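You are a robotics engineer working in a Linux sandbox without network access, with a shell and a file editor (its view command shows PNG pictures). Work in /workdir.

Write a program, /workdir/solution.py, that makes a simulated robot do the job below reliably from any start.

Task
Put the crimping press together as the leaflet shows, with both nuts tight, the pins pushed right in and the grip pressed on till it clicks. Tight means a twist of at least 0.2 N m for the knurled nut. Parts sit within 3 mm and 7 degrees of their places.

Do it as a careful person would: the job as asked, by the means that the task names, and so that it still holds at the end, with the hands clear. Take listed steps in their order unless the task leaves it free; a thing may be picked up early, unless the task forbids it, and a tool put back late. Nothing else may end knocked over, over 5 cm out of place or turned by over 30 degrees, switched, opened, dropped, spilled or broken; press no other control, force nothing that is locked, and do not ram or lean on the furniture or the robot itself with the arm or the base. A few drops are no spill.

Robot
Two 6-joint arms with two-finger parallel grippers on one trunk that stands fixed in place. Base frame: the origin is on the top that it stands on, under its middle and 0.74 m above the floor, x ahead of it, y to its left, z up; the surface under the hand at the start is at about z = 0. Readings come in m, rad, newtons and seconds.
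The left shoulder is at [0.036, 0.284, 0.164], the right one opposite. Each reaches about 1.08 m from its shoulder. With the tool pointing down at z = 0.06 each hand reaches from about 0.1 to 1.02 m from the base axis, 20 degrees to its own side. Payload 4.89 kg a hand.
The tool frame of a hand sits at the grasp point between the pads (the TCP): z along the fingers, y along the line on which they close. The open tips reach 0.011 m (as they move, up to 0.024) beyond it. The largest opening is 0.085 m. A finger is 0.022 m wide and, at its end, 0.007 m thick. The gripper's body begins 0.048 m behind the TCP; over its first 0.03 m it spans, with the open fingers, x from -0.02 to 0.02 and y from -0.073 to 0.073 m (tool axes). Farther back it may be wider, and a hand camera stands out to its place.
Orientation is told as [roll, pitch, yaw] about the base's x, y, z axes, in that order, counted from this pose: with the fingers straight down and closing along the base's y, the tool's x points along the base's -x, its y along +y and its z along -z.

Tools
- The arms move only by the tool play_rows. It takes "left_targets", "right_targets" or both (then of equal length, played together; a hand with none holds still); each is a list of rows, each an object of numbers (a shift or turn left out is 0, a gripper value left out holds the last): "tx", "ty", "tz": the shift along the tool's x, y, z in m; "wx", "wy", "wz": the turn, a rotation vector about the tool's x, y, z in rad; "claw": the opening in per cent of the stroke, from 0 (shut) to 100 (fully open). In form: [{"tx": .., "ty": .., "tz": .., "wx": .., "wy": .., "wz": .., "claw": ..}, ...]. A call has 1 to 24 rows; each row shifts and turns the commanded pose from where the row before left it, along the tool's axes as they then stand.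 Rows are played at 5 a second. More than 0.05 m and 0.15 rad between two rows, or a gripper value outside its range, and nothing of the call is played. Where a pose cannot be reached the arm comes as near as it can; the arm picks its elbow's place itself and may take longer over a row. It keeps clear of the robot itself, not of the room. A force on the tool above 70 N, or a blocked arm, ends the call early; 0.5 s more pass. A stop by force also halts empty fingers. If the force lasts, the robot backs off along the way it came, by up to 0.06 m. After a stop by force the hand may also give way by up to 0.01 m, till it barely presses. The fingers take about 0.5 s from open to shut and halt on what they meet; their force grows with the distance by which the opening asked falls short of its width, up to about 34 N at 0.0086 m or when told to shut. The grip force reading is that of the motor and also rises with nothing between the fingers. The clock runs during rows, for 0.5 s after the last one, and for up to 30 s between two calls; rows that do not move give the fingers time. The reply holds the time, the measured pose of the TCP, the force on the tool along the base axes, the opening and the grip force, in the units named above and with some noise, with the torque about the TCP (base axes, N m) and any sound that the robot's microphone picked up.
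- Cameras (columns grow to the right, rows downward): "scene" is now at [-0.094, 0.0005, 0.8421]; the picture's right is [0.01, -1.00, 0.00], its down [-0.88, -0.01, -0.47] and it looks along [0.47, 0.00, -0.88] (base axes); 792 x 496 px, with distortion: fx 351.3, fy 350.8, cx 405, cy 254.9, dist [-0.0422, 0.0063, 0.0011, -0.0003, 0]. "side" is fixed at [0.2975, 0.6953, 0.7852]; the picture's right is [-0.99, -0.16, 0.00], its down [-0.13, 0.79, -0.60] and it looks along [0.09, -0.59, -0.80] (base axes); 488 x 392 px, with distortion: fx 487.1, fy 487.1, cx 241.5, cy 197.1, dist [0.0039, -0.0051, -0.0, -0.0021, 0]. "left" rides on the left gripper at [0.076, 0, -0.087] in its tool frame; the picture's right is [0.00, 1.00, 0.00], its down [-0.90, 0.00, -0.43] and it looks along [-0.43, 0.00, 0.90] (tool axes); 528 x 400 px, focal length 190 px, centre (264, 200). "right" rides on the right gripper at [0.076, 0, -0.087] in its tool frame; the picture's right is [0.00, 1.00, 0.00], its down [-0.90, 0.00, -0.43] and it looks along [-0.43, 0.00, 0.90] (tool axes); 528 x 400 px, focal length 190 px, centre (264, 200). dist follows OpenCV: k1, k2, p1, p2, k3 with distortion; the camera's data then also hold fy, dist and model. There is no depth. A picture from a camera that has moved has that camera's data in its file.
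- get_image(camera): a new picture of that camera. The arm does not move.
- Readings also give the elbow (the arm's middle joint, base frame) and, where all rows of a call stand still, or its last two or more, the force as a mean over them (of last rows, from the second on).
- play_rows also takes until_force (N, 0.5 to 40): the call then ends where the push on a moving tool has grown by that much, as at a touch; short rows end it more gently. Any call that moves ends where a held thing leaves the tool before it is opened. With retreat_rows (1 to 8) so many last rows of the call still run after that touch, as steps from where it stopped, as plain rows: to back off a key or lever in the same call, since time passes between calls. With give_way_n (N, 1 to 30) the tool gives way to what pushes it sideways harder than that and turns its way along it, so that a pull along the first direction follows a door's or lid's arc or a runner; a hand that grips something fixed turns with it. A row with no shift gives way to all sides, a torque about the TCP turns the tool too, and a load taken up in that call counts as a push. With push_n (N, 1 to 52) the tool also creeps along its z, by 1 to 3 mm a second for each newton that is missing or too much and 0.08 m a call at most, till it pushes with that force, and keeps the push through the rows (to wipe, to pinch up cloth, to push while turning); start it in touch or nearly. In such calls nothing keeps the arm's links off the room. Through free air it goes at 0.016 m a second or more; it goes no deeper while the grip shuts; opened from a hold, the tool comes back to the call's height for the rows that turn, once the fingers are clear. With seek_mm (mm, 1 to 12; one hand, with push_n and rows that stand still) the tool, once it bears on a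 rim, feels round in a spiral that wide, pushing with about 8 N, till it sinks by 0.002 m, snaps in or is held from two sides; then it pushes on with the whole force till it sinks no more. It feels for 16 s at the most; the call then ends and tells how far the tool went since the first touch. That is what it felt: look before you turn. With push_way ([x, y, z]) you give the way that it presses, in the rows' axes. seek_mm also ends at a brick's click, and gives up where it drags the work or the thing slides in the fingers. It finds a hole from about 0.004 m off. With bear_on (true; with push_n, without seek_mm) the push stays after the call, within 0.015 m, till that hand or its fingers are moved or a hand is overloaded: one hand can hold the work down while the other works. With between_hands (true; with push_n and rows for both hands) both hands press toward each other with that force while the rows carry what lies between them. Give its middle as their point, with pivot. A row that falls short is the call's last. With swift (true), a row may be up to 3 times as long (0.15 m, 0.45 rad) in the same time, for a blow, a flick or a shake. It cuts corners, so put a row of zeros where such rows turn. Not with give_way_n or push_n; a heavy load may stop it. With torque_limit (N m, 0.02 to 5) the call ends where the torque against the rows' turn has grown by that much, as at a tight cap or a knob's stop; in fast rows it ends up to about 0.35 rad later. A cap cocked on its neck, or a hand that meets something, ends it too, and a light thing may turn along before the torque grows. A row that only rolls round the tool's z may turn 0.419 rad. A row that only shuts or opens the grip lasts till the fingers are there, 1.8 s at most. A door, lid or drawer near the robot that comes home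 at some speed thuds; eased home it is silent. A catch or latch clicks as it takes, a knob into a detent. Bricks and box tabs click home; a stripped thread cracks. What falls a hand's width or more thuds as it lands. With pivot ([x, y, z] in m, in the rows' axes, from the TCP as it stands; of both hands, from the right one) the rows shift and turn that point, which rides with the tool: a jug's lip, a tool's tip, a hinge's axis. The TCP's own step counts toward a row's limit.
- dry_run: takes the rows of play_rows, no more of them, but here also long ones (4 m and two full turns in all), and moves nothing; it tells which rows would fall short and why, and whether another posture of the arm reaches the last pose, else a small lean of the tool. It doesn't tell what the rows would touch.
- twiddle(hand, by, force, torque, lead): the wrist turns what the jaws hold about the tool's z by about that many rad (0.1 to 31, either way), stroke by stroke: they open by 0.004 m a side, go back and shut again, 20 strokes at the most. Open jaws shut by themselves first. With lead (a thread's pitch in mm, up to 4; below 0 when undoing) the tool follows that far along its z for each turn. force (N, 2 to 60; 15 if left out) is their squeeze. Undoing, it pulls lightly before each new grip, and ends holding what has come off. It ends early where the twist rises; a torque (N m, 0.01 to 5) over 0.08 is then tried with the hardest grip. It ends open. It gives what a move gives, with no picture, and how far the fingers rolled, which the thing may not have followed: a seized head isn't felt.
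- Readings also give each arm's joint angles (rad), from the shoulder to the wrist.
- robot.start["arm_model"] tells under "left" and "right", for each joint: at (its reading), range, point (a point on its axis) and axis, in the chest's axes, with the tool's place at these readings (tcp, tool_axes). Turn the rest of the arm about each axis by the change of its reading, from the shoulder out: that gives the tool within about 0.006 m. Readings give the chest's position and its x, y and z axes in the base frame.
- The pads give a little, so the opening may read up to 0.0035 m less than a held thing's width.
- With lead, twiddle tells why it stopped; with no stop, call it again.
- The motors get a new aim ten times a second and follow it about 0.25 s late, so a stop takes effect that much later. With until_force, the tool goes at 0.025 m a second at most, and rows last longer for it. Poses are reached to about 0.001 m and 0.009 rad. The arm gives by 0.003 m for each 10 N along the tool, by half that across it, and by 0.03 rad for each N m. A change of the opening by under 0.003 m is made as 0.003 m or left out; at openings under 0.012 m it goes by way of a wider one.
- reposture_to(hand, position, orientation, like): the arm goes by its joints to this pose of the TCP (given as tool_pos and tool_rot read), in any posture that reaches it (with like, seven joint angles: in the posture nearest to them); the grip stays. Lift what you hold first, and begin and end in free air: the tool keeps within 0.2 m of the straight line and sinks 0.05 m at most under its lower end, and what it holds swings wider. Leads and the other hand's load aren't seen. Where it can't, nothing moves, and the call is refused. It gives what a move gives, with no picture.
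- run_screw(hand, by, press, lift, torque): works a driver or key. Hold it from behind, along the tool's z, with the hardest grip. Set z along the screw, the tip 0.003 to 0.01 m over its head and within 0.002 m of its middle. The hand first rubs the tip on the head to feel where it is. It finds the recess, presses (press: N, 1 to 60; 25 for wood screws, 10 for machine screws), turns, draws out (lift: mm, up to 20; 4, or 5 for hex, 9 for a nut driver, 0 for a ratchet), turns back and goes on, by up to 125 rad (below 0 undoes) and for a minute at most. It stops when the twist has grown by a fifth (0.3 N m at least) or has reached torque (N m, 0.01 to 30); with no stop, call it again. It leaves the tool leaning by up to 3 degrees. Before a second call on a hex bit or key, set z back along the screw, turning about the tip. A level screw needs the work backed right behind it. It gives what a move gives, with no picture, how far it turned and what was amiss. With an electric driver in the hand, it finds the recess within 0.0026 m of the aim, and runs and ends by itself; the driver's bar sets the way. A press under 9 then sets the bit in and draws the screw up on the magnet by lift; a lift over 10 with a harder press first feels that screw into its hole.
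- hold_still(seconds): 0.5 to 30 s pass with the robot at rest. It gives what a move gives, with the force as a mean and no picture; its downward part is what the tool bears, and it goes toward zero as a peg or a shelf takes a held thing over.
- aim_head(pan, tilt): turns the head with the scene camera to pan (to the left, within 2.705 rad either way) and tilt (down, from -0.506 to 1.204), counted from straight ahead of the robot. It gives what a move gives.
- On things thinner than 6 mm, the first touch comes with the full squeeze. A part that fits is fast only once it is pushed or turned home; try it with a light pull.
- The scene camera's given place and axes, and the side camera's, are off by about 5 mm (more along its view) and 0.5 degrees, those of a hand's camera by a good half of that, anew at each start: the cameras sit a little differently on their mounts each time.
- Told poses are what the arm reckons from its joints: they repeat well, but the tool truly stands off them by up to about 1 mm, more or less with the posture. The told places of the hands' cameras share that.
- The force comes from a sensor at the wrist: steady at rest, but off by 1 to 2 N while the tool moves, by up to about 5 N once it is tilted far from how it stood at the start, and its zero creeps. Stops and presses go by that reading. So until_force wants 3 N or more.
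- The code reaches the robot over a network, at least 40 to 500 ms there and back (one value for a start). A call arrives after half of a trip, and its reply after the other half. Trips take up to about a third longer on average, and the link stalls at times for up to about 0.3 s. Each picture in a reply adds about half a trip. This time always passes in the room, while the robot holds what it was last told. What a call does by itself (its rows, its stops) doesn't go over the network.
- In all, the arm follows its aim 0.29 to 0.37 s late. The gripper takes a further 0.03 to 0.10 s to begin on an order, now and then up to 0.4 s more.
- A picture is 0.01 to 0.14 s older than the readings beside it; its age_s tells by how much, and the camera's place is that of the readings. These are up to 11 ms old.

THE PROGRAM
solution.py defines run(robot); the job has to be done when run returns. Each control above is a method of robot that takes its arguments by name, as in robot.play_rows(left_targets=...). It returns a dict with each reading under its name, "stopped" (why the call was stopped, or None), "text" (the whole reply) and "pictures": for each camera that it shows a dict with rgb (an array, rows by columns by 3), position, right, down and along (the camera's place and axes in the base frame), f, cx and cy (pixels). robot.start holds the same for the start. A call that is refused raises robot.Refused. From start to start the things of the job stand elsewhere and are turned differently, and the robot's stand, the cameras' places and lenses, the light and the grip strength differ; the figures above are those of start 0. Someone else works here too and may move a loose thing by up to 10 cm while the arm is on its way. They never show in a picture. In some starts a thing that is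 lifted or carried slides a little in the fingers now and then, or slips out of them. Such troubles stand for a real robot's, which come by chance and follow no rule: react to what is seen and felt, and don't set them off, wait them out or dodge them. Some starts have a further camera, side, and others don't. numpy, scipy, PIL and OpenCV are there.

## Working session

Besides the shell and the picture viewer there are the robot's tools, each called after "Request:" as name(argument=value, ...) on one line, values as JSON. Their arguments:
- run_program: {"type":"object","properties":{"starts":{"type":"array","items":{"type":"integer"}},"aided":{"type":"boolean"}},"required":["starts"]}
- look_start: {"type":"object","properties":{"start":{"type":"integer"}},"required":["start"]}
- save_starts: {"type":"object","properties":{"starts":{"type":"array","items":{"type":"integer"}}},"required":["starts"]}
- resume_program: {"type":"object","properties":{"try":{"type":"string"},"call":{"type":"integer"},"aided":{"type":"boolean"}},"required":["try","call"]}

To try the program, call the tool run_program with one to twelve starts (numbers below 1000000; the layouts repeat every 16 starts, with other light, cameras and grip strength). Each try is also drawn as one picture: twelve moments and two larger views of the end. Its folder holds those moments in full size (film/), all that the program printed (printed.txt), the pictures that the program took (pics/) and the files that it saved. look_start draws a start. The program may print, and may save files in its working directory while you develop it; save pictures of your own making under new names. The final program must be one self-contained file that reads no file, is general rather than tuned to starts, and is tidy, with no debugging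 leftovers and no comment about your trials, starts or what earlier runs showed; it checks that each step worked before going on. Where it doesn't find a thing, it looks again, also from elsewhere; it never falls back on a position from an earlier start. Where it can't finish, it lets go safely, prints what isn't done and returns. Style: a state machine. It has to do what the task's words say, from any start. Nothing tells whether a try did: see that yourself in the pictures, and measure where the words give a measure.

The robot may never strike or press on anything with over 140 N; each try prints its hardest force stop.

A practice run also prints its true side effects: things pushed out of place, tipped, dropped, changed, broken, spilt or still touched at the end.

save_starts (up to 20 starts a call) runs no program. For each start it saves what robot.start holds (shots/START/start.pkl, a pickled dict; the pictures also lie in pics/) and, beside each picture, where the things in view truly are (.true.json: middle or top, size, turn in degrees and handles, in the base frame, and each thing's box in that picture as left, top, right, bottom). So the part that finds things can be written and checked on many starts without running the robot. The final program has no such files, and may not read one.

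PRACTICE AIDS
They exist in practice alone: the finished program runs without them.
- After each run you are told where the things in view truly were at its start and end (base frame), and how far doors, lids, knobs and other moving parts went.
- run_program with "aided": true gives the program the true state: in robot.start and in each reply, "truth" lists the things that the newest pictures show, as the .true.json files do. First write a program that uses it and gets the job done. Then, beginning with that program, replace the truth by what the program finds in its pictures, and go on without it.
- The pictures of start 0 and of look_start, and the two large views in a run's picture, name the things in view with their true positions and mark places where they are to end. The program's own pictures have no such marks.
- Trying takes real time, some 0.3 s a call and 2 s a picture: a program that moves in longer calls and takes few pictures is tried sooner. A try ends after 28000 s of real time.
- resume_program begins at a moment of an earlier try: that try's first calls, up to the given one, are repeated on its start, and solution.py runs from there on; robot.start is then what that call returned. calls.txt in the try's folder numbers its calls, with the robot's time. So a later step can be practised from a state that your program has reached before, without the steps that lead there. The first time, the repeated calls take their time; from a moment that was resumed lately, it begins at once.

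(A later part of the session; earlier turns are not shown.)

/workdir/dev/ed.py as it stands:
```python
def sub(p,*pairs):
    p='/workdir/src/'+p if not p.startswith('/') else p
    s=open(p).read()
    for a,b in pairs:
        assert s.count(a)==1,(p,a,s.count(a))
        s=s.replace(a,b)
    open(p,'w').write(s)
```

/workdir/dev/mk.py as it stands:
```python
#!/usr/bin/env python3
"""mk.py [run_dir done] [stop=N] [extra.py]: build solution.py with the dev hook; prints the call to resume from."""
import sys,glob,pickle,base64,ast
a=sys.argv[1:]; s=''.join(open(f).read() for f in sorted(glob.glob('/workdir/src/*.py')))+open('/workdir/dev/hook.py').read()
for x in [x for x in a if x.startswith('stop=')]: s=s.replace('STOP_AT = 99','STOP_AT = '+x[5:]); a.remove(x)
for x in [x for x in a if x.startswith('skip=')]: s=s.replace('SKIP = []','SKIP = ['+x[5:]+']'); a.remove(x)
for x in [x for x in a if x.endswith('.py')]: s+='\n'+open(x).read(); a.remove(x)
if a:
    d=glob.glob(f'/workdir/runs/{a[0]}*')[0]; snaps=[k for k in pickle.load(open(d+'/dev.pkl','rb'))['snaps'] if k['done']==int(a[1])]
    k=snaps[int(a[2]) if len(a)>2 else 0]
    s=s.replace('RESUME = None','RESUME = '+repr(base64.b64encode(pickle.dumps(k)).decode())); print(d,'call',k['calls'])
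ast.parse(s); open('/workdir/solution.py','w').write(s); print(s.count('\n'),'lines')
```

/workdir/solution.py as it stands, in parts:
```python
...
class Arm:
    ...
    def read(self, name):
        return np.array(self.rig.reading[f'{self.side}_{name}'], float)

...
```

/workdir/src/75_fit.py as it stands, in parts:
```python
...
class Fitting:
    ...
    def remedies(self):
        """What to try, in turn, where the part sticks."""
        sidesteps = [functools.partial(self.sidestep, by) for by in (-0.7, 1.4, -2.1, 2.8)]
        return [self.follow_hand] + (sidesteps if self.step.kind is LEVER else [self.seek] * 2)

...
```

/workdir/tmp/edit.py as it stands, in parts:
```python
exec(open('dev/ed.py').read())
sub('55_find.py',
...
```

Request:
resume_program(try="033_start324", call=425, aided=true)

```text
start 324: the program ran to its end; ended at 1083 s after 117 calls; force stops 0; side effects: none; picture: runs/035_start324/film.png
truly, at the start (base frame, m): anvil die middle [0.202, 0.155, 0.02], turned 71.0 degrees; die pin middle [0.413, 0.115, 0.057], turned -90.0 degrees; spring seat middle [0.449, 0.206, 0.015], turned 158.0 degrees; return spring middle [0.484, 0.262, 0.011], turned 87.0 degrees; guide bush middle [0.351, -0.123, 0.019], turned 146.0 degrees; spring seat middle [0.389, 0.248, 0.015], turned 18.0 degrees; return spring middle [0.186, 0.253, 0.029], turned 0.0 degrees; guide bush middle [0.409, 0.081, 0.019], turned 66.0 degrees; ram plate middle [0.31, 0.339, 0.015], turned 109.0 degrees; crimping punch middle [0.263, 0.102, 0.034], turned 58.0 degrees; thrust cap middle [0.261, -0.418, 0.025], turned -103.0 degrees; press head middle [0.4, -0.065, 0.029], turned -90.0 degrees; cam lever middle [0.385, -0.297, 0.047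], turned -90.0 degrees; pivot pin middle [0.3, -0.24, 0.025], turned -90.0 degrees; knurled nut middle [0.238, -0.216, 0.017], turned -176.0 degrees; knurled nut middle [0.205, -0.28, 0.017], turned -90.0 degrees
truly, at the end (base frame, m): anvil die middle [0.271, -0.065, 0.044], turned 90.0 degrees; die pin middle [0.244, -0.065, 0.035], turned -58.0 degrees; spring seat middle [0.27, 0.011, 0.039], turned 139.0 degrees; return spring middle [0.271, -0.14, 0.065], turned -173.0 degrees; guide bush middle [0.271, 0.011, 0.094], turned 104.0 degrees; spring seat middle [0.27, -0.141, 0.039], turned 30.0 degrees; return spring middle [0.27, 0.012, 0.065], turned 73.0 degrees; guide bush middle [0.27, -0.141, 0.094], turned 158.0 degrees; ram plate middle [0.27, -0.065, 0.097], turned 90.0 degrees; press head middle [0.27, -0.064, 0.145], turned -90.0 degrees; cam lever middle [0.271, -0.111, 0.173], turned -95.0 degrees; pivot pin middle [0.264, -0.064, 0.152], turned -90.0 degrees; knurled nut middle [0.27, 0.011, 0.146], turned 133.0 degrees; knurled nut middle [0.27, -0.141, 0.146], turned -155.0 degrees; lever grip middle [0.271, -0.173, 0.195], turned 70.0 degrees; press leaflet middle [0.604, -0.062, 0.133], turned -90.0 degrees
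[450] INSERT: the cam lever sticks 24 mm short of its place
[503] the pivot pin is not right in
[542] the press is assembled
[542] clock 1082.8 real 386 cpu 23
```

```bash
cd /workdir; cut -c1-170 runs/035_start324/notes.txt | head -48; python3 dev/mk.py 033_start325 2 1 stop=4
```

```text
  [425 873s] == cam lever  right cost 3.5 hold 0.0 lean 0->0 short 0 [ 386. -296.   45.]
  [427 878s] refit 1 67 0.23 [-0.13  0.42 -0.08] 0.3 True
  [430 883s] grip 8.8 9 <[ 0.1  -0.52  0.61] [-1  5 -1]> [ 0.5 -0.3  2.3] 39.1
  [433 888s] TRUE held [ 0.44 -0.06 -1.38] tilt 70 20.1
  [433 888s] frame 0.32 [0.46 0.31 0.23] [ 0.02  1.54 -2.14]
  [433 888s] in hand 71 85 0.27 0.33 drift 1.0 <[ 0.14 -1.11 -0.44] [-25   2   0]>
  [436 892s] advance 27 left 27.17 <[0.47 0.16 0.  ] [ 2  5 -3]> [0.3 0.3 0.2] [-0.09  0.06  0.02]
  [437 894s] advance 20 left 23.57 <[-0.74 -0.73 -0.  ] [-2 -5  4]> [0.  0.4 1.9] [-0.03 -0.04  0.01]
  [438 895s] advance 20 left 23.67 <[-0.  -0.1  0. ] [-2 -5  2]> [-0.4  0.2  2. ] [-0.03 -0.06  0.02]
  [441 899s] advance 20 left 23.37 <[-0.  -1.2  0. ] [  2 -13   3]> [-0.5 -0.8  2.2] [ 0.12 -0.04  0.01]
  [444 902s] advance 20 left 23.47 <[-0.3 -0.9 -0. ] [ 3 -9  2]> [-0.1 -0.2  1.9] [ 0.08 -0.07 -0.01]
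  [447 906s] advance 20 left 23.97 <[-0.3 -0.8 -0. ] [-5  1  2]> [-0.3  0.   2.1] [-0.07  0.    0.02]
  [450 909s] advance 20 left 23.67 <[-0.41 -0.7  -0.  ] [-3 -7  2]> [ 0.1 -0.4  2. ] [ 0.05 -0.02  0.  ]
INSERT: the cam lever sticks 24 mm short of its place
  [453 912s] TRUE held [ 0.61 -0.08 -1.17] tilt 71 19.7
  [453 912s] frame 0.3 [0.39 0.47 0.35] [ 0.01  0.16 -0.23]
  [453 912s] in hand 77 96 0.3 0.37 drift 1.1 <[ 0.07 -1.59 -0.56] [-31   0  -1]>
  [455 918s] frame 0.21 [ 0.17 -0.1   0.54] [-0.29  0.22  0.12]
  [455 918s] witness 99 129 0.2 0.26 <[ 0.   -0.72  1.4 ] [  2 -16   0]>
  [459 927s] advance 27 left 26.89 <[0.11 0.56 0.01] [ 9  2 -3]> [-0.3  0.2  1.2] [-0.06 -0.04  0.03]
  [460 928s] advance 20 left 25.08 <[-0.09 -0.14 -0.  ] [-2 -5  5]> [-0.1 -0.1  2.4] [ 0.03 -0.04  0.02]
  [461 929s] advance 20 left 24.88 <[0. 0. 0.] [-2 -2  4]> [0.1 0.1 1. ] [-0.05  0.01  0.01]
  [464 933s] advance 20 left 23.79 <[0.2 0.2 0. ] [-9 -3 -5]> [-2.4 -0.6  0.2] [0.1  0.16 0.13]
  [467 936s] advance 20 left 24.38 <[ 0.5 -0.3 -0. ] [-3 -8 -1]> [ 0.1 -0.1  2.2] [ 0.06 -0.03  0.01]
  [470 940s] advance 20 left 20.19 <[0.1 0.1 0. ] [-5  0 -1]> [-0.4  0.1  1.6] [-0.04  0.03  0.03]
  [471 942s] advance 4.0 left 4.39 <[-0.1   0.22  0.  ] [-3  0 -1]> [-0.4  0.6  0.9] [-0.09  0.04  0.04]
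  [472 944s] advance -4.6 left 0.39 <[-0.4   0.23  0.  ] [-3  0 -1]> [0.5 0.4 2.7] [0.04 0.08 0.03]
  [475 947s] frame 0.29 [0.3  0.63 0.32] [-0.    0.2  -0.43]
  [475 947s] check [121.62   0.41  -0.4 ] [126.71   0.4    4.26]
the cam lever is in
  [475 947s] == pivot pin  right cost 3.6 hold 0.5 lean 0->0 short 0.0 [ 300. -240.   25.]
  [479 958s] refit 2 159 0.42 [-3.67 -0.27  2.89] 22.9 False
  [483 967s] grip 18.0 18 <[ 0.2   0.09 -0.06] [ 1 -1  4]> [-0.6  0.8  2.5] 38.4
  [486 974s] TRUE held [0.02 1.13 0.55] tilt 89 90.1
  [486 974s] frame 0.31 [ 0.35 -0.85  0.17] [-0.13 -0.01  0.27]
  [486 974s] in hand 102 104 0.48 0.48 drift 0.3 <[-0.08  0.15 -0.02] [  3 -14   1]>
  [488 979s] frame 0.23 [ 0.24 -0.15  0.05] [-2.07 -3.85 -1.8 ]
  [488 979s] witness 118 118 0.36 0.36 <[-0.04  0.16  0.15] [ 3 -5  0]>
  [491 987s] advance 39 left 38.12 <[-0.19  0.63  0.53] [-2  0  1]> [-0.1 -0.3  1.9] [-0.01 -0.09  0.  ]
  [492 988s] advance 32 left 32.62 <[ 0.11  0.83 -0.31] [-2  0  1]> [ 0.4 -0.1  1.8] [-0.02 -0.02  0.01]
  [493 990s] advance 4.0 left 25.92 <[ 0.04  0.53 -0.12] [-1  0 -1]> [0.9 0.  2. ] [0.   0.04 0.01]
  [494 991s] advance 4.0 left 3.82 <[ 0.02  0.09 -0.07] [-3  0 -1]> [-0.4  0.9  2.2] [ 0.01 -0.07  0.01]
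  [495 994s] advance -5.8 left 0.22 <[-0.01  0.19  0.03] [-1  0 -1]> [-0.7  0.6  0.7] [-0.02 -0.08  0.02]
  [499 998s] frame 0.28 [ 0.49 -0.4   0.15] [-0.47 -0.02  1.54]
  [499 998s] check [12.93  0.12  1.09] [57.56  0.52  4.6 ]
  [503 1005s] frame 0.28 [ 0.49 -0.4   0.15] [-0.47 -0.02  1.54]
  [503 1005s] frame 0.3 [0.47 0.08 0.23] [-0.76 -0.01  1.44]
  [503 1005s] frame 0.36 [-0.14 -0.05  0.1 ] [-0.37 -2.89 -2.01]
/workdir/runs/033_start325 call 88
2435 lines
```

Request:
resume_program(try="033_start325", call=88, aided=true)

```text
start 325: the program ran to its end; ended at 276 s after 39 calls; force stops 0; side effects: none; picture: runs/036_start325/film.png
truly, at the start (base frame, m): anvil die middle [0.275, 0.205, 0.02], turned -179.0 degrees; die pin middle [0.463, 0.215, 0.057], turned -90.0 degrees; spring seat middle [0.211, 0.008, 0.015], turned 168.0 degrees; return spring middle [0.235, 0.055, 0.029], turned 1.0 degrees; guide bush middle [0.491, 0.168, 0.019], turned 37.0 degrees; spring seat middle [0.423, 0.3, 0.015], turned 160.0 degrees; return spring middle [0.228, 0.135, 0.029], turned 123.0 degrees; guide bush middle [0.389, 0.18, 0.019], turned 42.0 degrees; ram plate middle [0.3, 0.403, 0.017], turned -49.0 degrees; crimping punch middle [0.199, 0.251, 0.025], turned 69.0 degrees; thrust cap middle [0.27, -0.272, 0.025], turned 25.0 degrees; press head middle [0.45, 0.035, 0.029], turned -90.0 degrees; cam lever middle [0.435, -0.197, 0.047], turned -90.0 degrees; pivot pin middle [0.35, -0.14, 0.025], turned -90.0 degrees; knurled nut middle [0.309, -0.097, 0.017], turned 107.0 degrees; knurled nut middle [0.245, -0.17, 0.017], turned 145.0 degrees
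truly, at the end (base frame, m): anvil die middle [0.32, 0.035, 0.044], turned -90.0 degrees; die pin middle [0.294, 0.035, 0.035], turned -76.0 degrees; spring seat middle [0.32, 0.111, 0.039], turned 165.0 degrees; return spring middle [0.235, 0.055, 0.029], turned 1.0 degrees; guide bush middle [0.491, 0.168, 0.019], turned 37.0 degrees; spring seat middle [0.32, -0.041, 0.039], turned 160.0 degrees; return spring middle [0.228, 0.135, 0.029], turned 123.0 degrees; guide bush middle [0.389, 0.18, 0.019], turned 42.0 degrees; ram plate middle [0.3, 0.403, 0.017], turned -49.0 degrees; crimping punch middle [0.199, 0.251, 0.025], turned 69.0 degrees; thrust cap middle [0.27, -0.272, 0.025], turned 25.0 degrees; press head middle [0.45, 0.035, 0.029], turned -90.0 degrees; cam lever middle [0.435, -0.196, 0.047], turned -90.0 degrees; pivot pin middle [0.349, -0.14, 0.027], turned -90.0 degrees; knurled nut middle [0.309, -0.097, 0.017], turned 106.0 degrees; knurled nut middle [0.245, -0.17, 0.017], turned 145.0 degrees
[127] not done: return spring, return spring, guide bush, guide bush, ram plate, crimping punch, thrust cap, press head, knurled nut, knurled nut, cam lever, pivot pin, grip
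[127] clock 275.9 real 135 cpu 9
```

```bash
cd /workdir && cut -c1-170 runs/036_start325/notes.txt | head -24; python3 - <<'E'
exec(open('dev/ed.py').read())
sub('75_fit.py',("(-0.7, 1.4, -2.1, 2.8)","(-0.9, 1.8, -2.7, 3.6)"))
E
python3 dev/final.py && cp solution.py tmp/final_v5.py && rm -rf tmp/src_v10 && cp -r src tmp/src_v10; diff tmp/final_v4.py solution.py | grep -c '^[<>]'; grep -n "note(\|truth\|open(\|pickle" solution.py
```

```text
  [88 195s] == spring seat  left cost 4.8 hold 0.0 lean 0->0 short 54.0 [320. 111. 128.]
  [91 206s] refit 1 44 0.28 [ 1.19  2.12 -0.05] 0.0 True
  [94 211s] grip 24.8 24 <[-1.05 -0.63 -0.56] [-1 -5  7]> [-1.5 -1.4  1. ] 33.1
  [97 215s] TRUE held [-0.05 -0.96  2.1 ] tilt 15 0.3
  [97 215s] frame 0.23 [0.28 0.74 0.18] [-1.31  0.06  1.85]
  [97 215s] in hand 78 107 0.32 0.46 drift 2.0 <[ 4.78 -0.89 -6.03] [ -34 -196   -4]>
  [99 218s] advance 126.0 left 125.4 <[-0.12  0.11  0.  ] [-5  4 -1]> [-0.4 -0.1 -0.1] [ 0.04 -0.07  0.  ]
  [100 220s] advance 119.0 left 118.8 <[-0.23  0.1   0.  ] [ 2 -6  0]> [-0.1 -0.3  0.5] [ 0.02 -0.01  0.  ]
  [101 221s] advance 95.0 left 95.2 <[-0.77 -0.01  0.  ] [ 0 -6  0]> [-0.5  0.4  0.5] [ 0.   -0.09  0.01]
  [102 223s] advance 88.0 left 94.3 <[-0.97  0.39  0.01] [ 0 -6  0]> [ 0.1  0.1 -0.3] [ 0.01 -0.03  0.01]
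  [103 224s] advance 88.0 left 93.7 <[-0.3  0.5  0. ] [ 0 -6  0]> [-0.9  0.3  0.2] [ 0.04 -0.07 -0.01]
  [104 228s] seek stopped in row 2 (left hand): it sank and bears again, or is held from two sides; the commanded pose is now the measured one left 87.5 <[ 0.39  0.4  -0.
  [105 229s] advance 54.0 left 87.2 <[-0.  -0.1 -0. ] [0 2 0]> [ 0.2 -1.1 -0.4] [ 0.04 -0.06  0.01]
  [106 230s] advance 54.0 left 87.1 <[-0. -0.  0.] [-2  2  0]> [-0.2 -0.6  0. ] [ 0.05 -0.09  0.01]
  [107 241s] seek stopped in row 2 (left hand): it sank and bears again, or is held from two sides; the commanded pose is now the measured one left 46.89 <[ 0.94 -0.91 -0
  [110 244s] frame 0.26 [0.75 0.6  0.28] [-0.31  0.02  0.84]
  [110 244s] check [28.1   0.26 -0.08] [28.59  0.27 -0.98]
the spring seat is in
  [110 244s] == spring seat  left cost 5.2 hold 0.6 lean 0->0 short 52.0 [423. 301.  15.]
  [112 250s] refit 1 98 0.54 [-0.05  0.26 -0.2 ] 0.0 True
  [115 256s] grip 24.0 24 <[-0.39 -0.08  0.15] [-3  2  7]> [-0.6 -0.2  0.5] 32.9
  [118 262s] TRUE held [ 0.4  -1.04 -0.38] tilt 1 0.2
  [118 262s] frame 0.3 [0.32 0.54 0.21] [ 0.5  -0.03 -0.73]
  [118 262s] in hand 103 125 0.43 0.53 drift 0.9 <[ 3.33 -0.17 -3.37] [ -7 -74  -1]>
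used once: ['align', 'approach', 'choose', 'finish', 'recover', 'release', 'replan', 'secure']
unused in places {'tool'}
2339 lines; longest 146
59
649:    def is_open(self, points):
1068:        plans *= ground > self.world.ground(PLAN) if level else self.world.is_open(PLAN)
1446:            return next((A for A in asides if is_open([T, A, shift(z=max(300 - A[2, 3], 0)) @ A])), T)
```

Request:
run_program(starts=[236,237,238,239,240,241,242,243,244,246,248,249])

```text
start 236: the program ran to its end; ended at 890 s after 407 calls; force stops 0; side effects: none; picture: runs/037_start236/film.png
truly, at the start (base frame, m): anvil die middle [0.309, 0.144, 0.02], turned -29.0 degrees; die pin middle [0.463, 0.115, 0.057], turned -90.0 degrees; spring seat middle [0.198, 0.074, 0.006], turned 124.0 degrees; return spring middle [0.253, 0.227, 0.029], turned -178.0 degrees; guide bush middle [0.494, -0.117, 0.019], turned -163.0 degrees; spring seat middle [0.221, 0.276, 0.015], turned -90.0 degrees; return spring middle [0.228, -0.117, 0.029], turned 95.0 degrees; guide bush middle [0.411, 0.1, 0.019], turned -40.0 degrees; ram plate middle [0.395, 0.291, 0.017], turned 17.0 degrees; crimping punch middle [0.409, 0.195, 0.034], turned 156.0 degrees; thrust cap middle [0.223, -0.341, 0.025], turned -107.0 degrees; press head middle [0.42, -0.092, 0.029], turned 108.0 degrees; cam lever middle [0.435, -0.297, 0.047], turned -90.0 degrees; pivot pin middle [0.35, -0.24, 0.025], turned -90.0 degrees; knurled nut middle [0.283, -0.215, 0.017], turned 38.0 degrees; knurled nut middle [0.236, -0.289, 0.017], turned -25.0 degrees
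truly, at the end (base frame, m): anvil die middle [0.32, -0.065, 0.044], turned -90.0 degrees; die pin middle [0.294, -0.065, 0.035], turned -63.0 degrees; spring seat middle [0.32, 0.011, 0.039], turned 124.0 degrees; return spring middle [0.32, -0.142, 0.065], turned -144.0 degrees; guide bush middle [0.32, -0.141, 0.094], turned 177.0 degrees; spring seat middle [0.32, -0.141, 0.039], turned -56.0 degrees; return spring middle [0.32, 0.011, 0.065], turned 67.0 degrees; guide bush middle [0.32, 0.011, 0.094], turned -11.0 degrees; ram plate middle [0.32, -0.065, 0.097], turned -90.0 degrees; crimping punch middle [0.32, -0.065, 0.089], turned 171.0 degrees; thrust cap middle [0.32, -0.065, 0.124], turned -149.0 degrees; press head middle [0.32, -0.065, 0.145], turned -90.0 degrees; cam lever middle [0.32, -0.111, 0.173], turned -91.0 degrees; pivot pin middle [0.315, -0.065, 0.152], turned -89.0 degrees; knurled nut middle [0.32, 0.011, 0.146], turned -2.0 degrees; knurled nut middle [0.32, -0.141, 0.146], turned -81.0 degrees
the anvil die is in
the die pin is in
the spring seat is in
the spring seat is in
the return spring is in
the return spring is in
the guide bush is in
the guide bush is in
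the ram plate is in
the crimping punch is in
the thrust cap is in
the press head is in
the knurled nut is in
the knurled nut is in
the cam lever is in
the pivot pin is in
the grip is in
the press is assembled

start 237: the program ran to its end; ended at 1011 s after 422 calls; force stops 0; side effects: none; picture: runs/037_start237/film.png
truly, at the start (base frame, m): anvil die middle [0.219, 0.025, 0.02], turned -143.0 degrees; die pin middle [0.463, 0.115, 0.057], turned -90.0 degrees; spring seat middle [0.241, 0.195, 0.015], turned -62.0 degrees; return spring middle [0.217, 0.271, 0.029], turned -136.0 degrees; guide bush middle [0.396, 0.018, 0.019], turned -163.0 degrees; spring seat middle [0.204, 0.128, 0.012], turned 74.0 degrees; return spring middle [0.459, 0.27, 0.029], turned 39.0 degrees; guide bush middle [0.484, 0.057, 0.019], turned 160.0 degrees; ram plate middle [0.374, 0.283, 0.017], turned -66.0 degrees; crimping punch middle [0.301, 0.149, 0.034], turned 15.0 degrees; thrust cap middle [0.211, -0.425, 0.025], turned 72.0 degrees; press head middle [0.483, -0.069, 0.029], turned -84.0 degrees; cam lever middle [0.435, -0.297, 0.047], turned -90.0 degrees; pivot pin middle [0.35, -0.24, 0.025], turned -90.0 degrees; knurled nut middle [0.197, -0.205, 0.008], turned 145.0 degrees; knurled nut middle [0.2, -0.283, 0.01], turned -22.0 degrees
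truly, at the end (base frame, m): anvil die middle [0.32, -0.064, 0.044], turned -90.0 degrees; die pin middle [0.294, -0.065, 0.035], turned -74.0 degrees; spring seat middle [0.32, -0.141, 0.039], turned -44.0 degrees; return spring middle [0.32, 0.012, 0.065], turned -81.0 degrees; guide bush middle [0.32, 0.011, 0.094], turned -135.0 degrees; spring seat middle [0.32, 0.011, 0.039], turned 91.0 degrees; return spring middle [0.319, -0.141, 0.065], turned 45.0 degrees; guide bush middle [0.32, -0.141, 0.094], turned -171.0 degrees; ram plate middle [0.319, -0.065, 0.097], turned -90.0 degrees; crimping punch middle [0.319, -0.065, 0.089], turned 40.0 degrees; thrust cap middle [0.319, -0.064, 0.124], turned 42.0 degrees; press head middle [0.319, -0.064, 0.145], turned -90.0 degrees; cam lever middle [0.32, -0.11, 0.173], turned -90.0 degrees; pivot pin middle [0.314, -0.064, 0.152], turned -90.0 degrees; knurled nut middle [0.32, 0.011, 0.146], turned 126.0 degrees; knurled nut middle [0.32, -0.141, 0.146], turned -72.0 degrees
the anvil die is in
the die pin is in
the spring seat is in
the spring seat is in
the return spring is in
the return spring is in
the guide bush has slid in the fingers
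the guide bush is in
the guide bush is in
the ram plate is in
the crimping punch is in
the thrust cap is in
the press head is in
the knurled nut is in
the knurled nut is in
the cam lever is in
the pivot pin is in
the grip is in
the press is assembled

start 238: the program ran to its end; ended at 1009 s after 424 calls; force stops 0; side effects: none; picture: runs/037_start238/film.png
truly, at the start (base frame, m): anvil die middle [0.28, 0.261, 0.02], turned -15.0 degrees; die pin middle [0.463, 0.215, 0.057], turned -90.0 degrees; spring seat middle [0.225, 0.054, 0.015], turned -18.0 degrees; return spring middle [0.408, 0.279, 0.029], turned 141.0 degrees; guide bush middle [0.44, 0.156, 0.019], turned -163.0 degrees; spring seat middle [0.256, 0.366, 0.015], turned 91.0 degrees; return spring middle [0.23, 0.007, 0.029], turned 163.0 degrees; guide bush middle [0.497, 0.182, 0.019], turned 4.0 degrees; ram plate middle [0.402, 0.428, 0.016], turned 48.0 degrees; crimping punch middle [0.51, 0.332, 0.025], turned -179.0 degrees; thrust cap middle [0.074, -0.261, 0.016], turned -137.0 degrees; press head middle [0.45, 0.035, 0.029], turned -90.0 degrees; cam lever middle [0.435, -0.197, 0.047], turned -90.0 degrees; pivot pin middle [0.35, -0.14, 0.025], turned -90.0 degrees; knurled nut middle [0.317, -0.098, 0.017], turned -156.0 degrees; knurled nut middle [0.255, -0.18, 0.017], turned -90.0 degrees
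truly, at the end (base frame, m): anvil die middle [0.32, 0.036, 0.044], turned 90.0 degrees; die pin middle [0.294, 0.035, 0.035], turned -66.0 degrees; spring seat middle [0.32, 0.112, 0.039], turned 22.0 degrees; return spring middle [0.32, -0.04, 0.065], turned 158.0 degrees; guide bush middle [0.32, 0.111, 0.094], turned -106.0 degrees; spring seat middle [0.32, -0.041, 0.039], turned 102.0 degrees; return spring middle [0.32, 0.112, 0.065], turned -143.0 degrees; guide bush middle [0.32, -0.041, 0.094], turned 18.0 degrees; ram plate middle [0.32, 0.035, 0.097], turned -90.0 degrees; crimping punch middle [0.32, 0.036, 0.089], turned -171.0 degrees; thrust cap middle [0.32, 0.036, 0.124], turned 131.0 degrees; press head middle [0.319, 0.036, 0.145], turned -90.0 degrees; cam lever middle [0.32, -0.01, 0.173], turned -95.0 degrees; pivot pin middle [0.314, 0.036, 0.152], turned -89.0 degrees; knurled nut middle [0.32, 0.111, 0.146], turned -99.0 degrees; knurled nut middle [0.32, -0.041, 0.146], turned -137.0 degrees
the anvil die is in
the die pin is in
the spring seat is in
the spring seat is in
the return spring is in
the return spring is in
the guide bush is in
the guide bush is in
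PICK: the fingers met something over the ram plate
the ram plate is in
the crimping punch is in
the thrust cap is in
the press head is in
the knurled nut is in
the knurled nut is in
the cam lever is in
the pivot pin is in
the grip is in
the press is assembled

start 239: the program ran to its end; ended at 1133 s after 491 calls; force stops 0; side effects: none; picture: runs/037_start239/film.png
truly, at the start (base frame, m): anvil die middle [0.223, 0.005, 0.02], turned -86.0 degrees; die pin middle [0.463, 0.215, 0.057], turned -90.0 degrees; spring seat middle [0.483, 0.299, 0.015], turned -92.0 degrees; return spring middle [0.3, 0.212, 0.029], turned -30.0 degrees; guide bush middle [0.423, 0.172, 0.019], turned 158.0 degrees; spring seat middle [0.225, 0.213, 0.015], turned 0.0 degrees; return spring middle [0.174, 0.132, 0.011], turned -90.0 degrees; guide bush middle [0.411, 0.113, 0.019], turned -170.0 degrees; ram plate middle [0.259, 0.377, 0.017], turned -71.0 degrees; crimping punch middle [0.215, 0.25, 0.034], turned 33.0 degrees; thrust cap middle [0.102, -0.256, 0.016], turned -19.0 degrees; press head middle [0.473, -0.024, 0.029], turned -99.0 degrees; cam lever middle [0.435, -0.197, 0.047], turned -90.0 degrees; pivot pin middle [0.35, -0.14, 0.025], turned -90.0 degrees; knurled nut middle [0.302, -0.178, 0.017], turned 76.0 degrees; knurled nut middle [0.199, -0.145, 0.009], turned 16.0 degrees
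truly, at the end (base frame, m): anvil die middle [0.32, 0.035, 0.044], turned -90.0 degrees; die pin middle [0.295, 0.035, 0.035], turned -77.0 degrees; spring seat middle [0.32, -0.041, 0.039], turned -136.0 degrees; return spring middle [0.32, 0.111, 0.065], turned -9.0 degrees; guide bush middle [0.32, -0.041, 0.094], turned 167.0 degrees; spring seat middle [0.32, 0.111, 0.039], turned 25.0 degrees; return spring middle [0.32, -0.04, 0.065], turned 0.0 degrees; guide bush middle [0.32, 0.111, 0.094], turned -135.0 degrees; ram plate middle [0.321, 0.035, 0.097], turned -90.0 degrees; crimping punch middle [0.32, 0.035, 0.089], turned 90.0 degrees; thrust cap middle [0.32, 0.035, 0.124], turned -112.0 degrees; press head middle [0.32, 0.036, 0.145], turned -90.0 degrees; cam lever middle [0.32, -0.01, 0.173], turned -89.0 degrees; pivot pin middle [0.314, 0.036, 0.152], turned -90.0 degrees; knurled nut middle [0.32, -0.041, 0.146], turned 26.0 degrees; knurled nut middle [0.32, 0.111, 0.146], turned -34.0 degrees
the anvil die is in
the die pin is in
the spring seat is in
the spring seat is in
the return spring is in
the return spring is in
INSERT: the guide bush stopped 2.5 mm short of its place
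the guide bush is in
the guide bush is in
the ram plate is in
the crimping punch is not where it was
there is no way to take the crimping punch as it seems to lie
the crimping punch is not where it was
the crimping punch is in
the thrust cap is in
the press head is in
the knurled nut is in
the knurled nut is in
the cam lever is in
the pivot pin is in
the grip is in
the press is assembled

start 240: the program ran to its end; ended at 1681 s after 765 calls; force stops 0; side effects: none; picture: runs/037_start240/film.png
truly, at the start (base frame, m): anvil die middle [0.225, 0.086, 0.02], turned 84.0 degrees; die pin middle [0.463, 0.215, 0.057], turned -90.0 degrees; spring seat middle [0.222, 0.377, 0.015], turned -91.0 degrees; return spring middle [0.279, -0.133, 0.029], turned -119.0 degrees; guide bush middle [0.392, -0.013, 0.019], turned 88.0 degrees; spring seat middle [0.243, 0.325, 0.015], turned -141.0 degrees; return spring middle [0.329, 0.178, 0.029], turned -148.0 degrees; guide bush middle [0.438, 0.164, 0.019], turned -158.0 degrees; ram plate middle [0.392, 0.407, 0.017], turned -6.0 degrees; crimping punch middle [0.537, 0.284, 0.007], turned -117.0 degrees; thrust cap middle [0.224, -0.278, 0.025], turned -80.0 degrees; press head middle [0.472, 0.008, 0.029], turned -93.0 degrees; cam lever middle [0.435, -0.196, 0.047], turned -90.0 degrees; pivot pin middle [0.35, -0.14, 0.025], turned -90.0 degrees; knurled nut middle [0.2, -0.133, 0.01], turned -70.0 degrees; knurled nut middle [0.317, -0.19, 0.017], turned -26.0 degrees
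truly, at the end (base frame, m): anvil die middle [0.32, 0.035, 0.044], turned 90.0 degrees; die pin middle [0.294, 0.035, 0.035], turned -68.0 degrees; spring seat middle [0.32, -0.04, 0.039], turned -45.0 degrees; return spring middle [0.319, -0.04, 0.065], turned -144.0 degrees; guide bush middle [0.32, -0.041, 0.094], turned 42.0 degrees; spring seat middle [0.32, 0.111, 0.039], turned -106.0 degrees; return spring middle [0.321, 0.111, 0.065], turned -109.0 degrees; guide bush middle [0.32, 0.111, 0.094], turned -173.0 degrees; ram plate middle [0.32, 0.035, 0.097], turned -90.0 degrees; crimping punch middle [0.32, 0.035, 0.089], turned 159.0 degrees; thrust cap middle [0.32, 0.035, 0.124], turned -125.0 degrees; press head middle [0.32, 0.035, 0.145], turned -90.0 degrees; cam lever middle [0.322, -0.031, 0.163], turned 2.0 degrees; pivot pin middle [0.314, 0.035, 0.152], turned -90.0 degrees; knurled nut middle [0.32, 0.112, 0.146], turned -118.0 degrees; knurled nut middle [0.32, -0.04, 0.146], turned -79.0 degrees
the anvil die has slid in the fingers
the anvil die is in
the die pin is in
the spring seat is in
the spring seat is in
the return spring is in
the return spring is in
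the guide bush is in
the guide bush is in
ALIGN: the ram plate slipped from the fingers
the ram plate is in
the crimping punch is in
the thrust cap is in
the press head is in
the knurled nut has slid in the fingers
the knurled nut is in
the knurled nut is in
ALIGN: the right hand did not get through: it is off its way
the cam lever has slid in the fingers
the cam lever is in
the pivot pin has slid in the fingers
the pivot pin has slid in the fingers
the pivot pin is in
INSERT: the grip stopped -12.2 mm short of its place
INSERT: the grip stopped -11.6 mm short of its place
INSERT: the grip stopped -11.9 mm short of its place
ALIGN: the grip slipped from the fingers
INSERT: the grip stopped -13.1 mm short of its place
INSERT: the grip stopped -11.1 mm short of its place
INSERT: the grip stopped -12.2 mm short of its place
INSERT: the grip stopped -12.1 mm short of its place
INSERT: the grip stopped -13.9 mm short of its place
INSERT: the grip stopped -12.1 mm short of its place
INSERT: the grip stopped -15.2 mm short of its place
INSERT: the grip stopped -15.0 mm short of its place
INSERT: the grip stopped -11.2 mm short of its place
not done: grip

start 241: the program ran to its end; ended at 917 s after 465 calls; force stops 0; side effects: none; picture: runs/037_start241/film.png
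truly, at the start (base frame, m): anvil die middle [0.211, 0.154, 0.02], turned -65.0 degrees; die pin middle [0.463, 0.115, 0.057], turned -90.0 degrees; spring seat middle [0.314, 0.106, 0.015], turned -71.0 degrees; return spring middle [0.447, 0.264, 0.029], turned 167.0 degrees; guide bush middle [0.424, 0.125, 0.019], turned 151.0 degrees; spring seat middle [0.274, 0.151, 0.015], turned 67.0 degrees; return spring middle [0.325, 0.157, 0.029], turned -90.0 degrees; guide bush middle [0.449, 0.071, 0.019], turned 48.0 degrees; ram plate middle [0.256, 0.299, 0.017], turned 153.0 degrees; crimping punch middle [0.428, 0.176, 0.034], turned -176.0 degrees; thrust cap middle [0.213, -0.417, 0.025], turned 155.0 degrees; press head middle [0.395, -0.056, 0.029], turned 92.0 degrees; cam lever middle [0.435, -0.297, 0.047], turned -90.0 degrees; pivot pin middle [0.35, -0.24, 0.025], turned -90.0 degrees; knurled nut middle [0.199, -0.205, 0.009], turned -30.0 degrees; knurled nut middle [0.255, -0.28, 0.017], turned -90.0 degrees
truly, at the end (base frame, m): anvil die middle [0.32, -0.065, 0.044], turned -90.0 degrees; die pin middle [0.294, -0.065, 0.035], turned -72.0 degrees; spring seat middle [0.321, 0.011, 0.039], turned -50.0 degrees; return spring middle [0.32, -0.141, 0.065], turned -94.0 degrees; guide bush middle [0.32, -0.141, 0.094], turned 152.0 degrees; spring seat middle [0.32, -0.141, 0.039], turned 103.0 degrees; return spring middle [0.321, 0.01, 0.065], turned -72.0 degrees; guide bush middle [0.321, 0.011, 0.094], turned 136.0 degrees; ram plate middle [0.32, -0.065, 0.097], turned 90.0 degrees; crimping punch middle [0.32, -0.065, 0.089], turned -164.0 degrees; thrust cap middle [0.32, -0.065, 0.124], turned 123.0 degrees; press head middle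 [0.32, -0.066, 0.145], turned -90.0 degrees; cam lever middle [0.32, -0.112, 0.173], turned -91.0 degrees; pivot pin middle [0.314, -0.066, 0.152], turned -89.0 degrees; knurled nut middle [0.32, 0.011, 0.146], turned -59.0 degrees; knurled nut middle [0.32, -0.141, 0.146], turned -157.0 degrees
the anvil die is in
the die pin is in
the spring seat is in
the spring seat is in
the return spring is in
ALIGN: the return spring slipped from the fingers
the return spring is in
the guide bush is in
the guide bush is in
the ram plate is in
the crimping punch is in
the thrust cap is not where it was
the thrust cap is in
the press head is in
the knurled nut is in
ALIGN: the knurled nut slipped from the fingers
the knurled nut is in
the cam lever is in
the pivot pin is in
the grip is in
the press is assembled

start 242: the program ran to its end; ended at 860 s after 437 calls; force stops 0; side effects: none; picture: runs/037_start242/film.png
truly, at the start (base frame, m): anvil die middle [0.423, 0.214, 0.02], turned 101.0 degrees; die pin middle [0.463, 0.115, 0.057], turned -90.0 degrees; spring seat middle [0.203, 0.08, 0.011], turned -19.0 degrees; return spring middle [0.308, -0.201, 0.029], turned 129.0 degrees; guide bush middle [0.388, -0.073, 0.019], turned -88.0 degrees; spring seat middle [0.242, 0.179, 0.015], turned -24.0 degrees; return spring middle [0.336, 0.145, 0.029], turned -136.0 degrees; guide bush middle [0.404, 0.035, 0.019], turned -148.0 degrees; ram plate middle [0.34, 0.292, 0.017], turned -81.0 degrees; crimping punch middle [0.512, 0.228, 0.025], turned 136.0 degrees; press head middle [0.45, -0.065, 0.029], turned -90.0 degrees; cam lever middle [0.435, -0.296, 0.047], turned -90.0 degrees; pivot pin middle [0.35, -0.24, 0.025], turned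 -90.0 degrees; knurled nut middle [0.23, -0.104, 0.017], turned -41.0 degrees; knurled nut middle [0.283, -0.276, 0.017], turned 134.0 degrees; lever grip middle [0.335, -0.33, 0.03], turned -90.0 degrees
truly, at the end (base frame, m): anvil die middle [0.32, -0.065, 0.044], turned 90.0 degrees; die pin middle [0.294, -0.065, 0.035], turned -73.0 degrees; spring seat middle [0.32, 0.011, 0.039], turned -44.0 degrees; return spring middle [0.32, -0.141, 0.065], turned 107.0 degrees; guide bush middle [0.32, -0.141, 0.094], turned -104.0 degrees; spring seat middle [0.32, -0.141, 0.039], turned 8.0 degrees; return spring middle [0.32, 0.01, 0.065], turned -111.0 degrees; guide bush middle [0.32, 0.011, 0.094], turned -117.0 degrees; ram plate middle [0.32, -0.065, 0.097], turned -90.0 degrees; crimping punch middle [0.32, -0.065, 0.089], turned -94.0 degrees; thrust cap middle [0.32, -0.064, 0.124], turned 122.0 degrees; press head middle [0.32, -0.065, 0.145], turned -90.0 degrees; cam lever middle [0.32, -0.111, 0.173], turned -95.0 degrees; pivot pin middle [0.314, -0.064, 0.152], turned -90.0 degrees; knurled nut middle [0.32, 0.011, 0.146], turned -93.0 degrees; knurled nut middle [0.32, -0.141, 0.146], turned 72.0 degrees
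the anvil die is in
the die pin is in
the spring seat has slid in the fingers
the spring seat is in
the spring seat is in
the return spring is in
the return spring is in
the guide bush is in
the guide bush is in
the ram plate is in
ALIGN: the crimping punch slipped from the fingers
the crimping punch is in
the thrust cap is in
the press head is in
the knurled nut is in
the knurled nut is in
the cam lever is in
the pivot pin is in
the grip is in
the press is assembled

start 243: the program ran to its end; ended at 878 s after 416 calls; force stops 0; side effects: none; picture: runs/037_start243/film.png
truly, at the start (base frame, m): anvil die middle [0.22, 0.08, 0.02], turned 57.0 degrees; die pin middle [0.463, 0.115, 0.057], turned -90.0 degrees; spring seat middle [0.279, 0.079, 0.015], turned 138.0 degrees; return spring middle [0.512, 0.247, 0.02], turned 101.0 degrees; guide bush middle [0.429, 0.081, 0.019], turned -69.0 degrees; spring seat middle [0.214, 0.252, 0.015], turned -122.0 degrees; return spring middle [0.23, -0.037, 0.029], turned -46.0 degrees; guide bush middle [0.393, -0.074, 0.019], turned -122.0 degrees; ram plate middle [0.348, 0.321, 0.016], turned -23.0 degrees; crimping punch middle [0.324, 0.184, 0.034], turned 134.0 degrees; thrust cap middle [0.285, -0.342, 0.025], turned 146.0 degrees; press head middle [0.482, -0.166, 0.029], turned 89.0 degrees; cam lever middle [0.435, -0.297, 0.047], turned -90.0 degrees; pivot pin middle [0.35, -0.24, 0.025], turned -90.0 degrees; knurled nut middle [0.23, -0.104, 0.017], turned -102.0 degrees; knurled nut middle [0.249, -0.267, 0.017], turned -100.0 degrees
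truly, at the end (base frame, m): anvil die middle [0.32, -0.065, 0.044], turned 90.0 degrees; die pin middle [0.294, -0.065, 0.035], turned -70.0 degrees; spring seat middle [0.321, 0.011, 0.039], turned 161.0 degrees; return spring middle [0.32, -0.141, 0.065], turned 112.0 degrees; guide bush middle [0.32, -0.141, 0.094], turned -71.0 degrees; spring seat middle [0.32, -0.141, 0.039], turned -76.0 degrees; return spring middle [0.32, 0.012, 0.065], turned -92.0 degrees; guide bush middle [0.321, 0.011, 0.094], turned -135.0 degrees; ram plate middle [0.321, -0.066, 0.097], turned -90.0 degrees; crimping punch middle [0.321, -0.065, 0.089], turned 150.0 degrees; thrust cap middle [0.32, -0.065, 0.124], turned 140.0 degrees; press head middle [0.32, -0.065, 0.145], turned -90.0 degrees; cam lever middle [0.32, -0.112, 0.173], turned -89.0 degrees; pivot pin middle [0.314, -0.065, 0.152], turned -89.0 degrees; knurled nut middle [0.32, 0.011, 0.146], turned -156.0 degrees; knurled nut middle [0.32, -0.141, 0.146], turned -135.0 degrees
the anvil die is in
the die pin is in
the spring seat is in
the spring seat is in
the return spring is in
the return spring is in
the guide bush is in
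the guide bush is in
the ram plate is in
the crimping punch is in
the thrust cap is in
the press head is in
the knurled nut has slid in the fingers
the knurled nut is in
the knurled nut is in
the cam lever is in
the pivot pin is in
the grip is in
the press is assembled

start 244: the program ran to its end; ended at 823 s after 426 calls; force stops 0; side effects: none; picture: runs/037_start244/film.png
truly, at the start (base frame, m): anvil die middle [0.202, 0.155, 0.02], turned 71.0 degrees; die pin middle [0.413, 0.115, 0.057], turned -90.0 degrees; spring seat middle [0.449, 0.206, 0.015], turned 158.0 degrees; return spring middle [0.484, 0.262, 0.011], turned 87.0 degrees; guide bush middle [0.351, -0.123, 0.019], turned 146.0 degrees; spring seat middle [0.389, 0.248, 0.015], turned 18.0 degrees; return spring middle [0.186, 0.253, 0.029], turned 0.0 degrees; guide bush middle [0.409, 0.081, 0.019], turned 66.0 degrees; ram plate middle [0.31, 0.339, 0.015], turned 109.0 degrees; crimping punch middle [0.263, 0.102, 0.034], turned 58.0 degrees; thrust cap middle [0.261, -0.418, 0.025], turned -103.0 degrees; press head middle [0.4, -0.065, 0.029], turned -90.0 degrees; cam lever middle [0.385, -0.297, 0.047], turned -90.0 degrees; pivot pin middle [0.3, -0.24, 0.025], turned -90.0 degrees; knurled nut middle [0.238, -0.216, 0.017], turned -176.0 degrees; knurled nut middle [0.205, -0.28, 0.017], turned -90.0 degrees
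truly, at the end (base frame, m): anvil die middle [0.27, -0.065, 0.044], turned 90.0 degrees; die pin middle [0.244, -0.065, 0.035], turned -59.0 degrees; spring seat middle [0.27, 0.011, 0.039], turned 139.0 degrees; return spring middle [0.271, -0.14, 0.065], turned -170.0 degrees; guide bush middle [0.27, -0.141, 0.094], turned 100.0 degrees; spring seat middle [0.27, -0.141, 0.039], turned 38.0 degrees; return spring middle [0.27, 0.011, 0.065], turned 73.0 degrees; guide bush middle [0.27, 0.011, 0.094], turned 168.0 degrees; ram plate middle [0.27, -0.064, 0.097], turned 90.0 degrees; crimping punch middle [0.27, -0.064, 0.089], turned 91.0 degrees; thrust cap middle [0.27, -0.064, 0.124], turned -117.0 degrees; press head middle [0.27, -0.064, 0.145], turned -90.0 degrees; cam lever middle [0.27, -0.111, 0.173], turned -91.0 degrees; pivot pin middle [0.264, -0.064, 0.152], turned -90.0 degrees; knurled nut middle [0.27, 0.011, 0.146], turned 147.0 degrees; knurled nut middle [0.27, -0.141, 0.146], turned -163.0 degrees
the anvil die is in
the die pin is in
the spring seat is in
the spring seat is in
the return spring is in
the return spring is in
the guide bush is not where it was
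the guide bush is in
the guide bush is in
the ram plate is in
the crimping punch is in
the thrust cap is in
the press head is in
the knurled nut is in
the knurled nut is in
the cam lever is in
the pivot pin is in
the grip is in
the press is assembled

start 246: the program ran to its end; ended at 1090 s after 496 calls; force stops 0; side effects: none; picture: runs/037_start246/film.png
truly, at the start (base frame, m): anvil die middle [0.223, -0.016, 0.02], turned 141.0 degrees; die pin middle [0.463, 0.115, 0.057], turned -90.0 degrees; spring seat middle [0.203, 0.09, 0.012], turned 57.0 degrees; return spring middle [0.325, 0.095, 0.029], turned -90.0 degrees; guide bush middle [0.488, 0.008, 0.019], turned -50.0 degrees; spring seat middle [0.425, 0.199, 0.015], turned 74.0 degrees; return spring middle [0.284, 0.074, 0.029], turned 95.0 degrees; guide bush middle [0.385, 0.12, 0.019], turned -19.0 degrees; ram plate middle [0.28, 0.284, 0.017], turned 145.0 degrees; crimping punch middle [0.481, 0.259, 0.034], turned -61.0 degrees; thrust cap middle [0.177, -0.399, 0.016], turned -55.0 degrees; press head middle [0.427, -0.099, 0.029], turned -90.0 degrees; cam lever middle [0.435, -0.297, 0.047], turned -90.0 degrees; pivot pin middle [0.35, -0.24, 0.025], turned -90.0 degrees; knurled nut middle [0.194, -0.249, 0.013], turned -89.0 degrees; knurled nut middle [0.231, -0.298, 0.017], turned -10.0 degrees
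truly, at the end (base frame, m): anvil die middle [0.32, -0.064, 0.044], turned 90.0 degrees; die pin middle [0.295, -0.064, 0.035], turned -57.0 degrees; spring seat middle [0.32, 0.011, 0.039], turned 77.0 degrees; return spring middle [0.321, -0.141, 0.065], turned -62.0 degrees; guide bush middle [0.32, -0.141, 0.094], turned -19.0 degrees; spring seat middle [0.32, -0.141, 0.039], turned 112.0 degrees; return spring middle [0.32, 0.011, 0.065], turned 125.0 degrees; guide bush middle [0.32, 0.011, 0.094], turned 8.0 degrees; ram plate middle [0.32, -0.065, 0.097], turned 90.0 degrees; crimping punch middle [0.32, -0.064, 0.089], turned -54.0 degrees; thrust cap middle [0.32, -0.064, 0.124], turned 21.0 degrees; press head middle [0.321, -0.064, 0.145], turned -90.0 degrees; cam lever middle [0.321, -0.11, 0.173], turned -93.0 degrees; pivot pin middle [0.315, -0.064, 0.152], turned -90.0 degrees; knurled nut middle [0.32, -0.141, 0.146], turned -121.0 degrees; knurled nut middle [0.32, 0.011, 0.146], turned -61.0 degrees
the anvil die is in
the die pin is in
the spring seat is in
the spring seat is in
the return spring is in
the return spring is in
the guide bush is in
the guide bush is in
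the ram plate is in
the crimping punch is in
ALIGN: the thrust cap slipped from the fingers
the thrust cap is in
the press head is in
the knurled nut is in
the knurled nut is in
the cam lever is in
the pivot pin is in
the grip is in
the press is assembled

start 248: the program ran to its end; ended at 997 s after 499 calls; force stops 0; side effects: none; picture: runs/037_start248/film.png
truly, at the start (base frame, m): anvil die middle [0.211, 0.277, 0.02], turned 130.0 degrees; die pin middle [0.463, 0.115, 0.057], turned -90.0 degrees; spring seat middle [0.282, 0.168, 0.015], turned -114.0 degrees; return spring middle [0.179, -0.169, 0.011], turned -91.0 degrees; guide bush middle [0.404, 0.158, 0.019], turned -153.0 degrees; spring seat middle [0.213, 0.168, 0.015], turned -81.0 degrees; return spring middle [0.315, 0.096, 0.029], turned 113.0 degrees; guide bush middle [0.401, -0.054, 0.019], turned -4.0 degrees; ram plate middle [0.357, 0.299, 0.017], turned -56.0 degrees; crimping punch middle [0.511, 0.266, 0.025], turned 12.0 degrees; thrust cap middle [0.259, -0.438, 0.025], turned -4.0 degrees; press head middle [0.45, -0.065, 0.029], turned -90.0 degrees; cam lever middle [0.435, -0.296, 0.047], turned -90.0 degrees; pivot pin middle [0.35, -0.24, 0.025], turned -90.0 degrees; knurled nut middle [0.228, -0.235, 0.017], turned -169.0 degrees; knurled nut middle [0.291, -0.286, 0.017], turned -26.0 degrees
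truly, at the end (base frame, m): anvil die middle [0.32, -0.065, 0.044], turned -90.0 degrees; die pin middle [0.295, -0.065, 0.035], turned -59.0 degrees; spring seat middle [0.32, 0.011, 0.039], turned -80.0 degrees; return spring middle [0.321, -0.141, 0.065], turned 103.0 degrees; guide bush middle [0.32, -0.141, 0.094], turned -133.0 degrees; spring seat middle [0.32, -0.141, 0.039], turned -47.0 degrees; return spring middle [0.32, 0.011, 0.065], turned 140.0 degrees; ram plate middle [0.32, -0.064, 0.097], turned -90.0 degrees; crimping punch middle [0.32, -0.064, 0.089], turned -179.0 degrees; thrust cap middle [0.32, -0.064, 0.124], turned -3.0 degrees; press head middle [0.32, -0.065, 0.145], turned -90.0 degrees; cam lever middle [0.32, -0.111, 0.173], turned -91.0 degrees; pivot pin middle [0.314, -0.064, 0.152], turned -90.0 degrees; knurled nut middle [0.32, 0.011, 0.146], turned 142.0 degrees; knurled nut middle [0.32, -0.141, 0.146], turned -94.0 degrees; lever grip middle [0.32, -0.173, 0.195], turned 49.0 degrees
the anvil die is in
the die pin is in
the spring seat is in
the spring seat is in
the return spring is in
the return spring is in
the guide bush is in
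the guide bush is in
the ram plate is in
PICK: the crimping punch slipped from the fingers
INSERT: the crimping punch sticks 19 mm short of its place
INSERT: the crimping punch sticks 21 mm short of its place
the crimping punch is in
the thrust cap is in
the press head is in
the knurled nut is in
the knurled nut is in
the cam lever is in
the pivot pin is in
the grip is in
the press is assembled

start 249: the program ran to its end; ended at 1010 s after 433 calls; force stops 0; side effects: none; picture: runs/037_start249/film.png
truly, at the start (base frame, m): anvil die middle [0.226, 0.312, 0.02], turned -65.0 degrees; die pin middle [0.463, 0.165, 0.057], turned -90.0 degrees; spring seat middle [0.234, 0.183, 0.015], turned -126.0 degrees; return spring middle [0.325, 0.145, 0.029], turned -90.0 degrees; guide bush middle [0.392, 0.176, 0.019], turned 105.0 degrees; spring seat middle [0.217, 0.056, 0.015], turned -28.0 degrees; return spring middle [0.218, 0.236, 0.029], turned -32.0 degrees; guide bush middle [0.404, 0.099, 0.019], turned 44.0 degrees; ram plate middle [0.385, 0.342, 0.017], turned 179.0 degrees; crimping punch middle [0.283, 0.123, 0.034], turned 140.0 degrees; thrust cap middle [0.287, -0.275, 0.025], turned -89.0 degrees; press head middle [0.45, -0.015, 0.029], turned -90.0 degrees; cam lever middle [0.435, -0.247, 0.047], turned -90.0 degrees; pivot pin middle [0.35, -0.19, 0.025], turned -90.0 degrees; knurled nut middle [0.2, -0.19, 0.011], turned 124.0 degrees; knurled nut middle [0.196, -0.236, 0.013], turned 89.0 degrees
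truly, at the end (base frame, m): anvil die middle [0.32, -0.014, 0.044], turned 90.0 degrees; die pin middle [0.294, -0.015, 0.035], turned -64.0 degrees; spring seat middle [0.32, -0.091, 0.039], turned -101.0 degrees; return spring middle [0.321, 0.061, 0.065], turned -74.0 degrees; guide bush middle [0.32, -0.091, 0.094], turned 120.0 degrees; spring seat middle [0.321, 0.062, 0.039], turned 11.0 degrees; return spring middle [0.321, -0.09, 0.065], turned 3.0 degrees; guide bush middle [0.32, 0.061, 0.094], turned 75.0 degrees; ram plate middle [0.32, -0.015, 0.097], turned 90.0 degrees; crimping punch middle [0.32, -0.015, 0.089], turned 167.0 degrees; thrust cap middle [0.32, -0.014, 0.124], turned -106.0 degrees; press head middle [0.32, -0.014, 0.145], turned -90.0 degrees; cam lever middle [0.32, -0.06, 0.173], turned -92.0 degrees; pivot pin middle [0.314, -0.014, 0.152], turned -90.0 degrees; knurled nut middle [0.32, 0.061, 0.146], turned 92.0 degrees; knurled nut middle [0.32, -0.091, 0.146], turned 6.0 degrees
the anvil die is in
the die pin is in
the spring seat is in
the spring seat is in
the return spring is in
the return spring is in
the guide bush is in
the guide bush is in
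the ram plate is in
the crimping punch is in
the thrust cap is in
the press head is in
the knurled nut is in
the knurled nut is in
the cam lever is in
the pivot pin is in
the grip is in
the press is assembled
```

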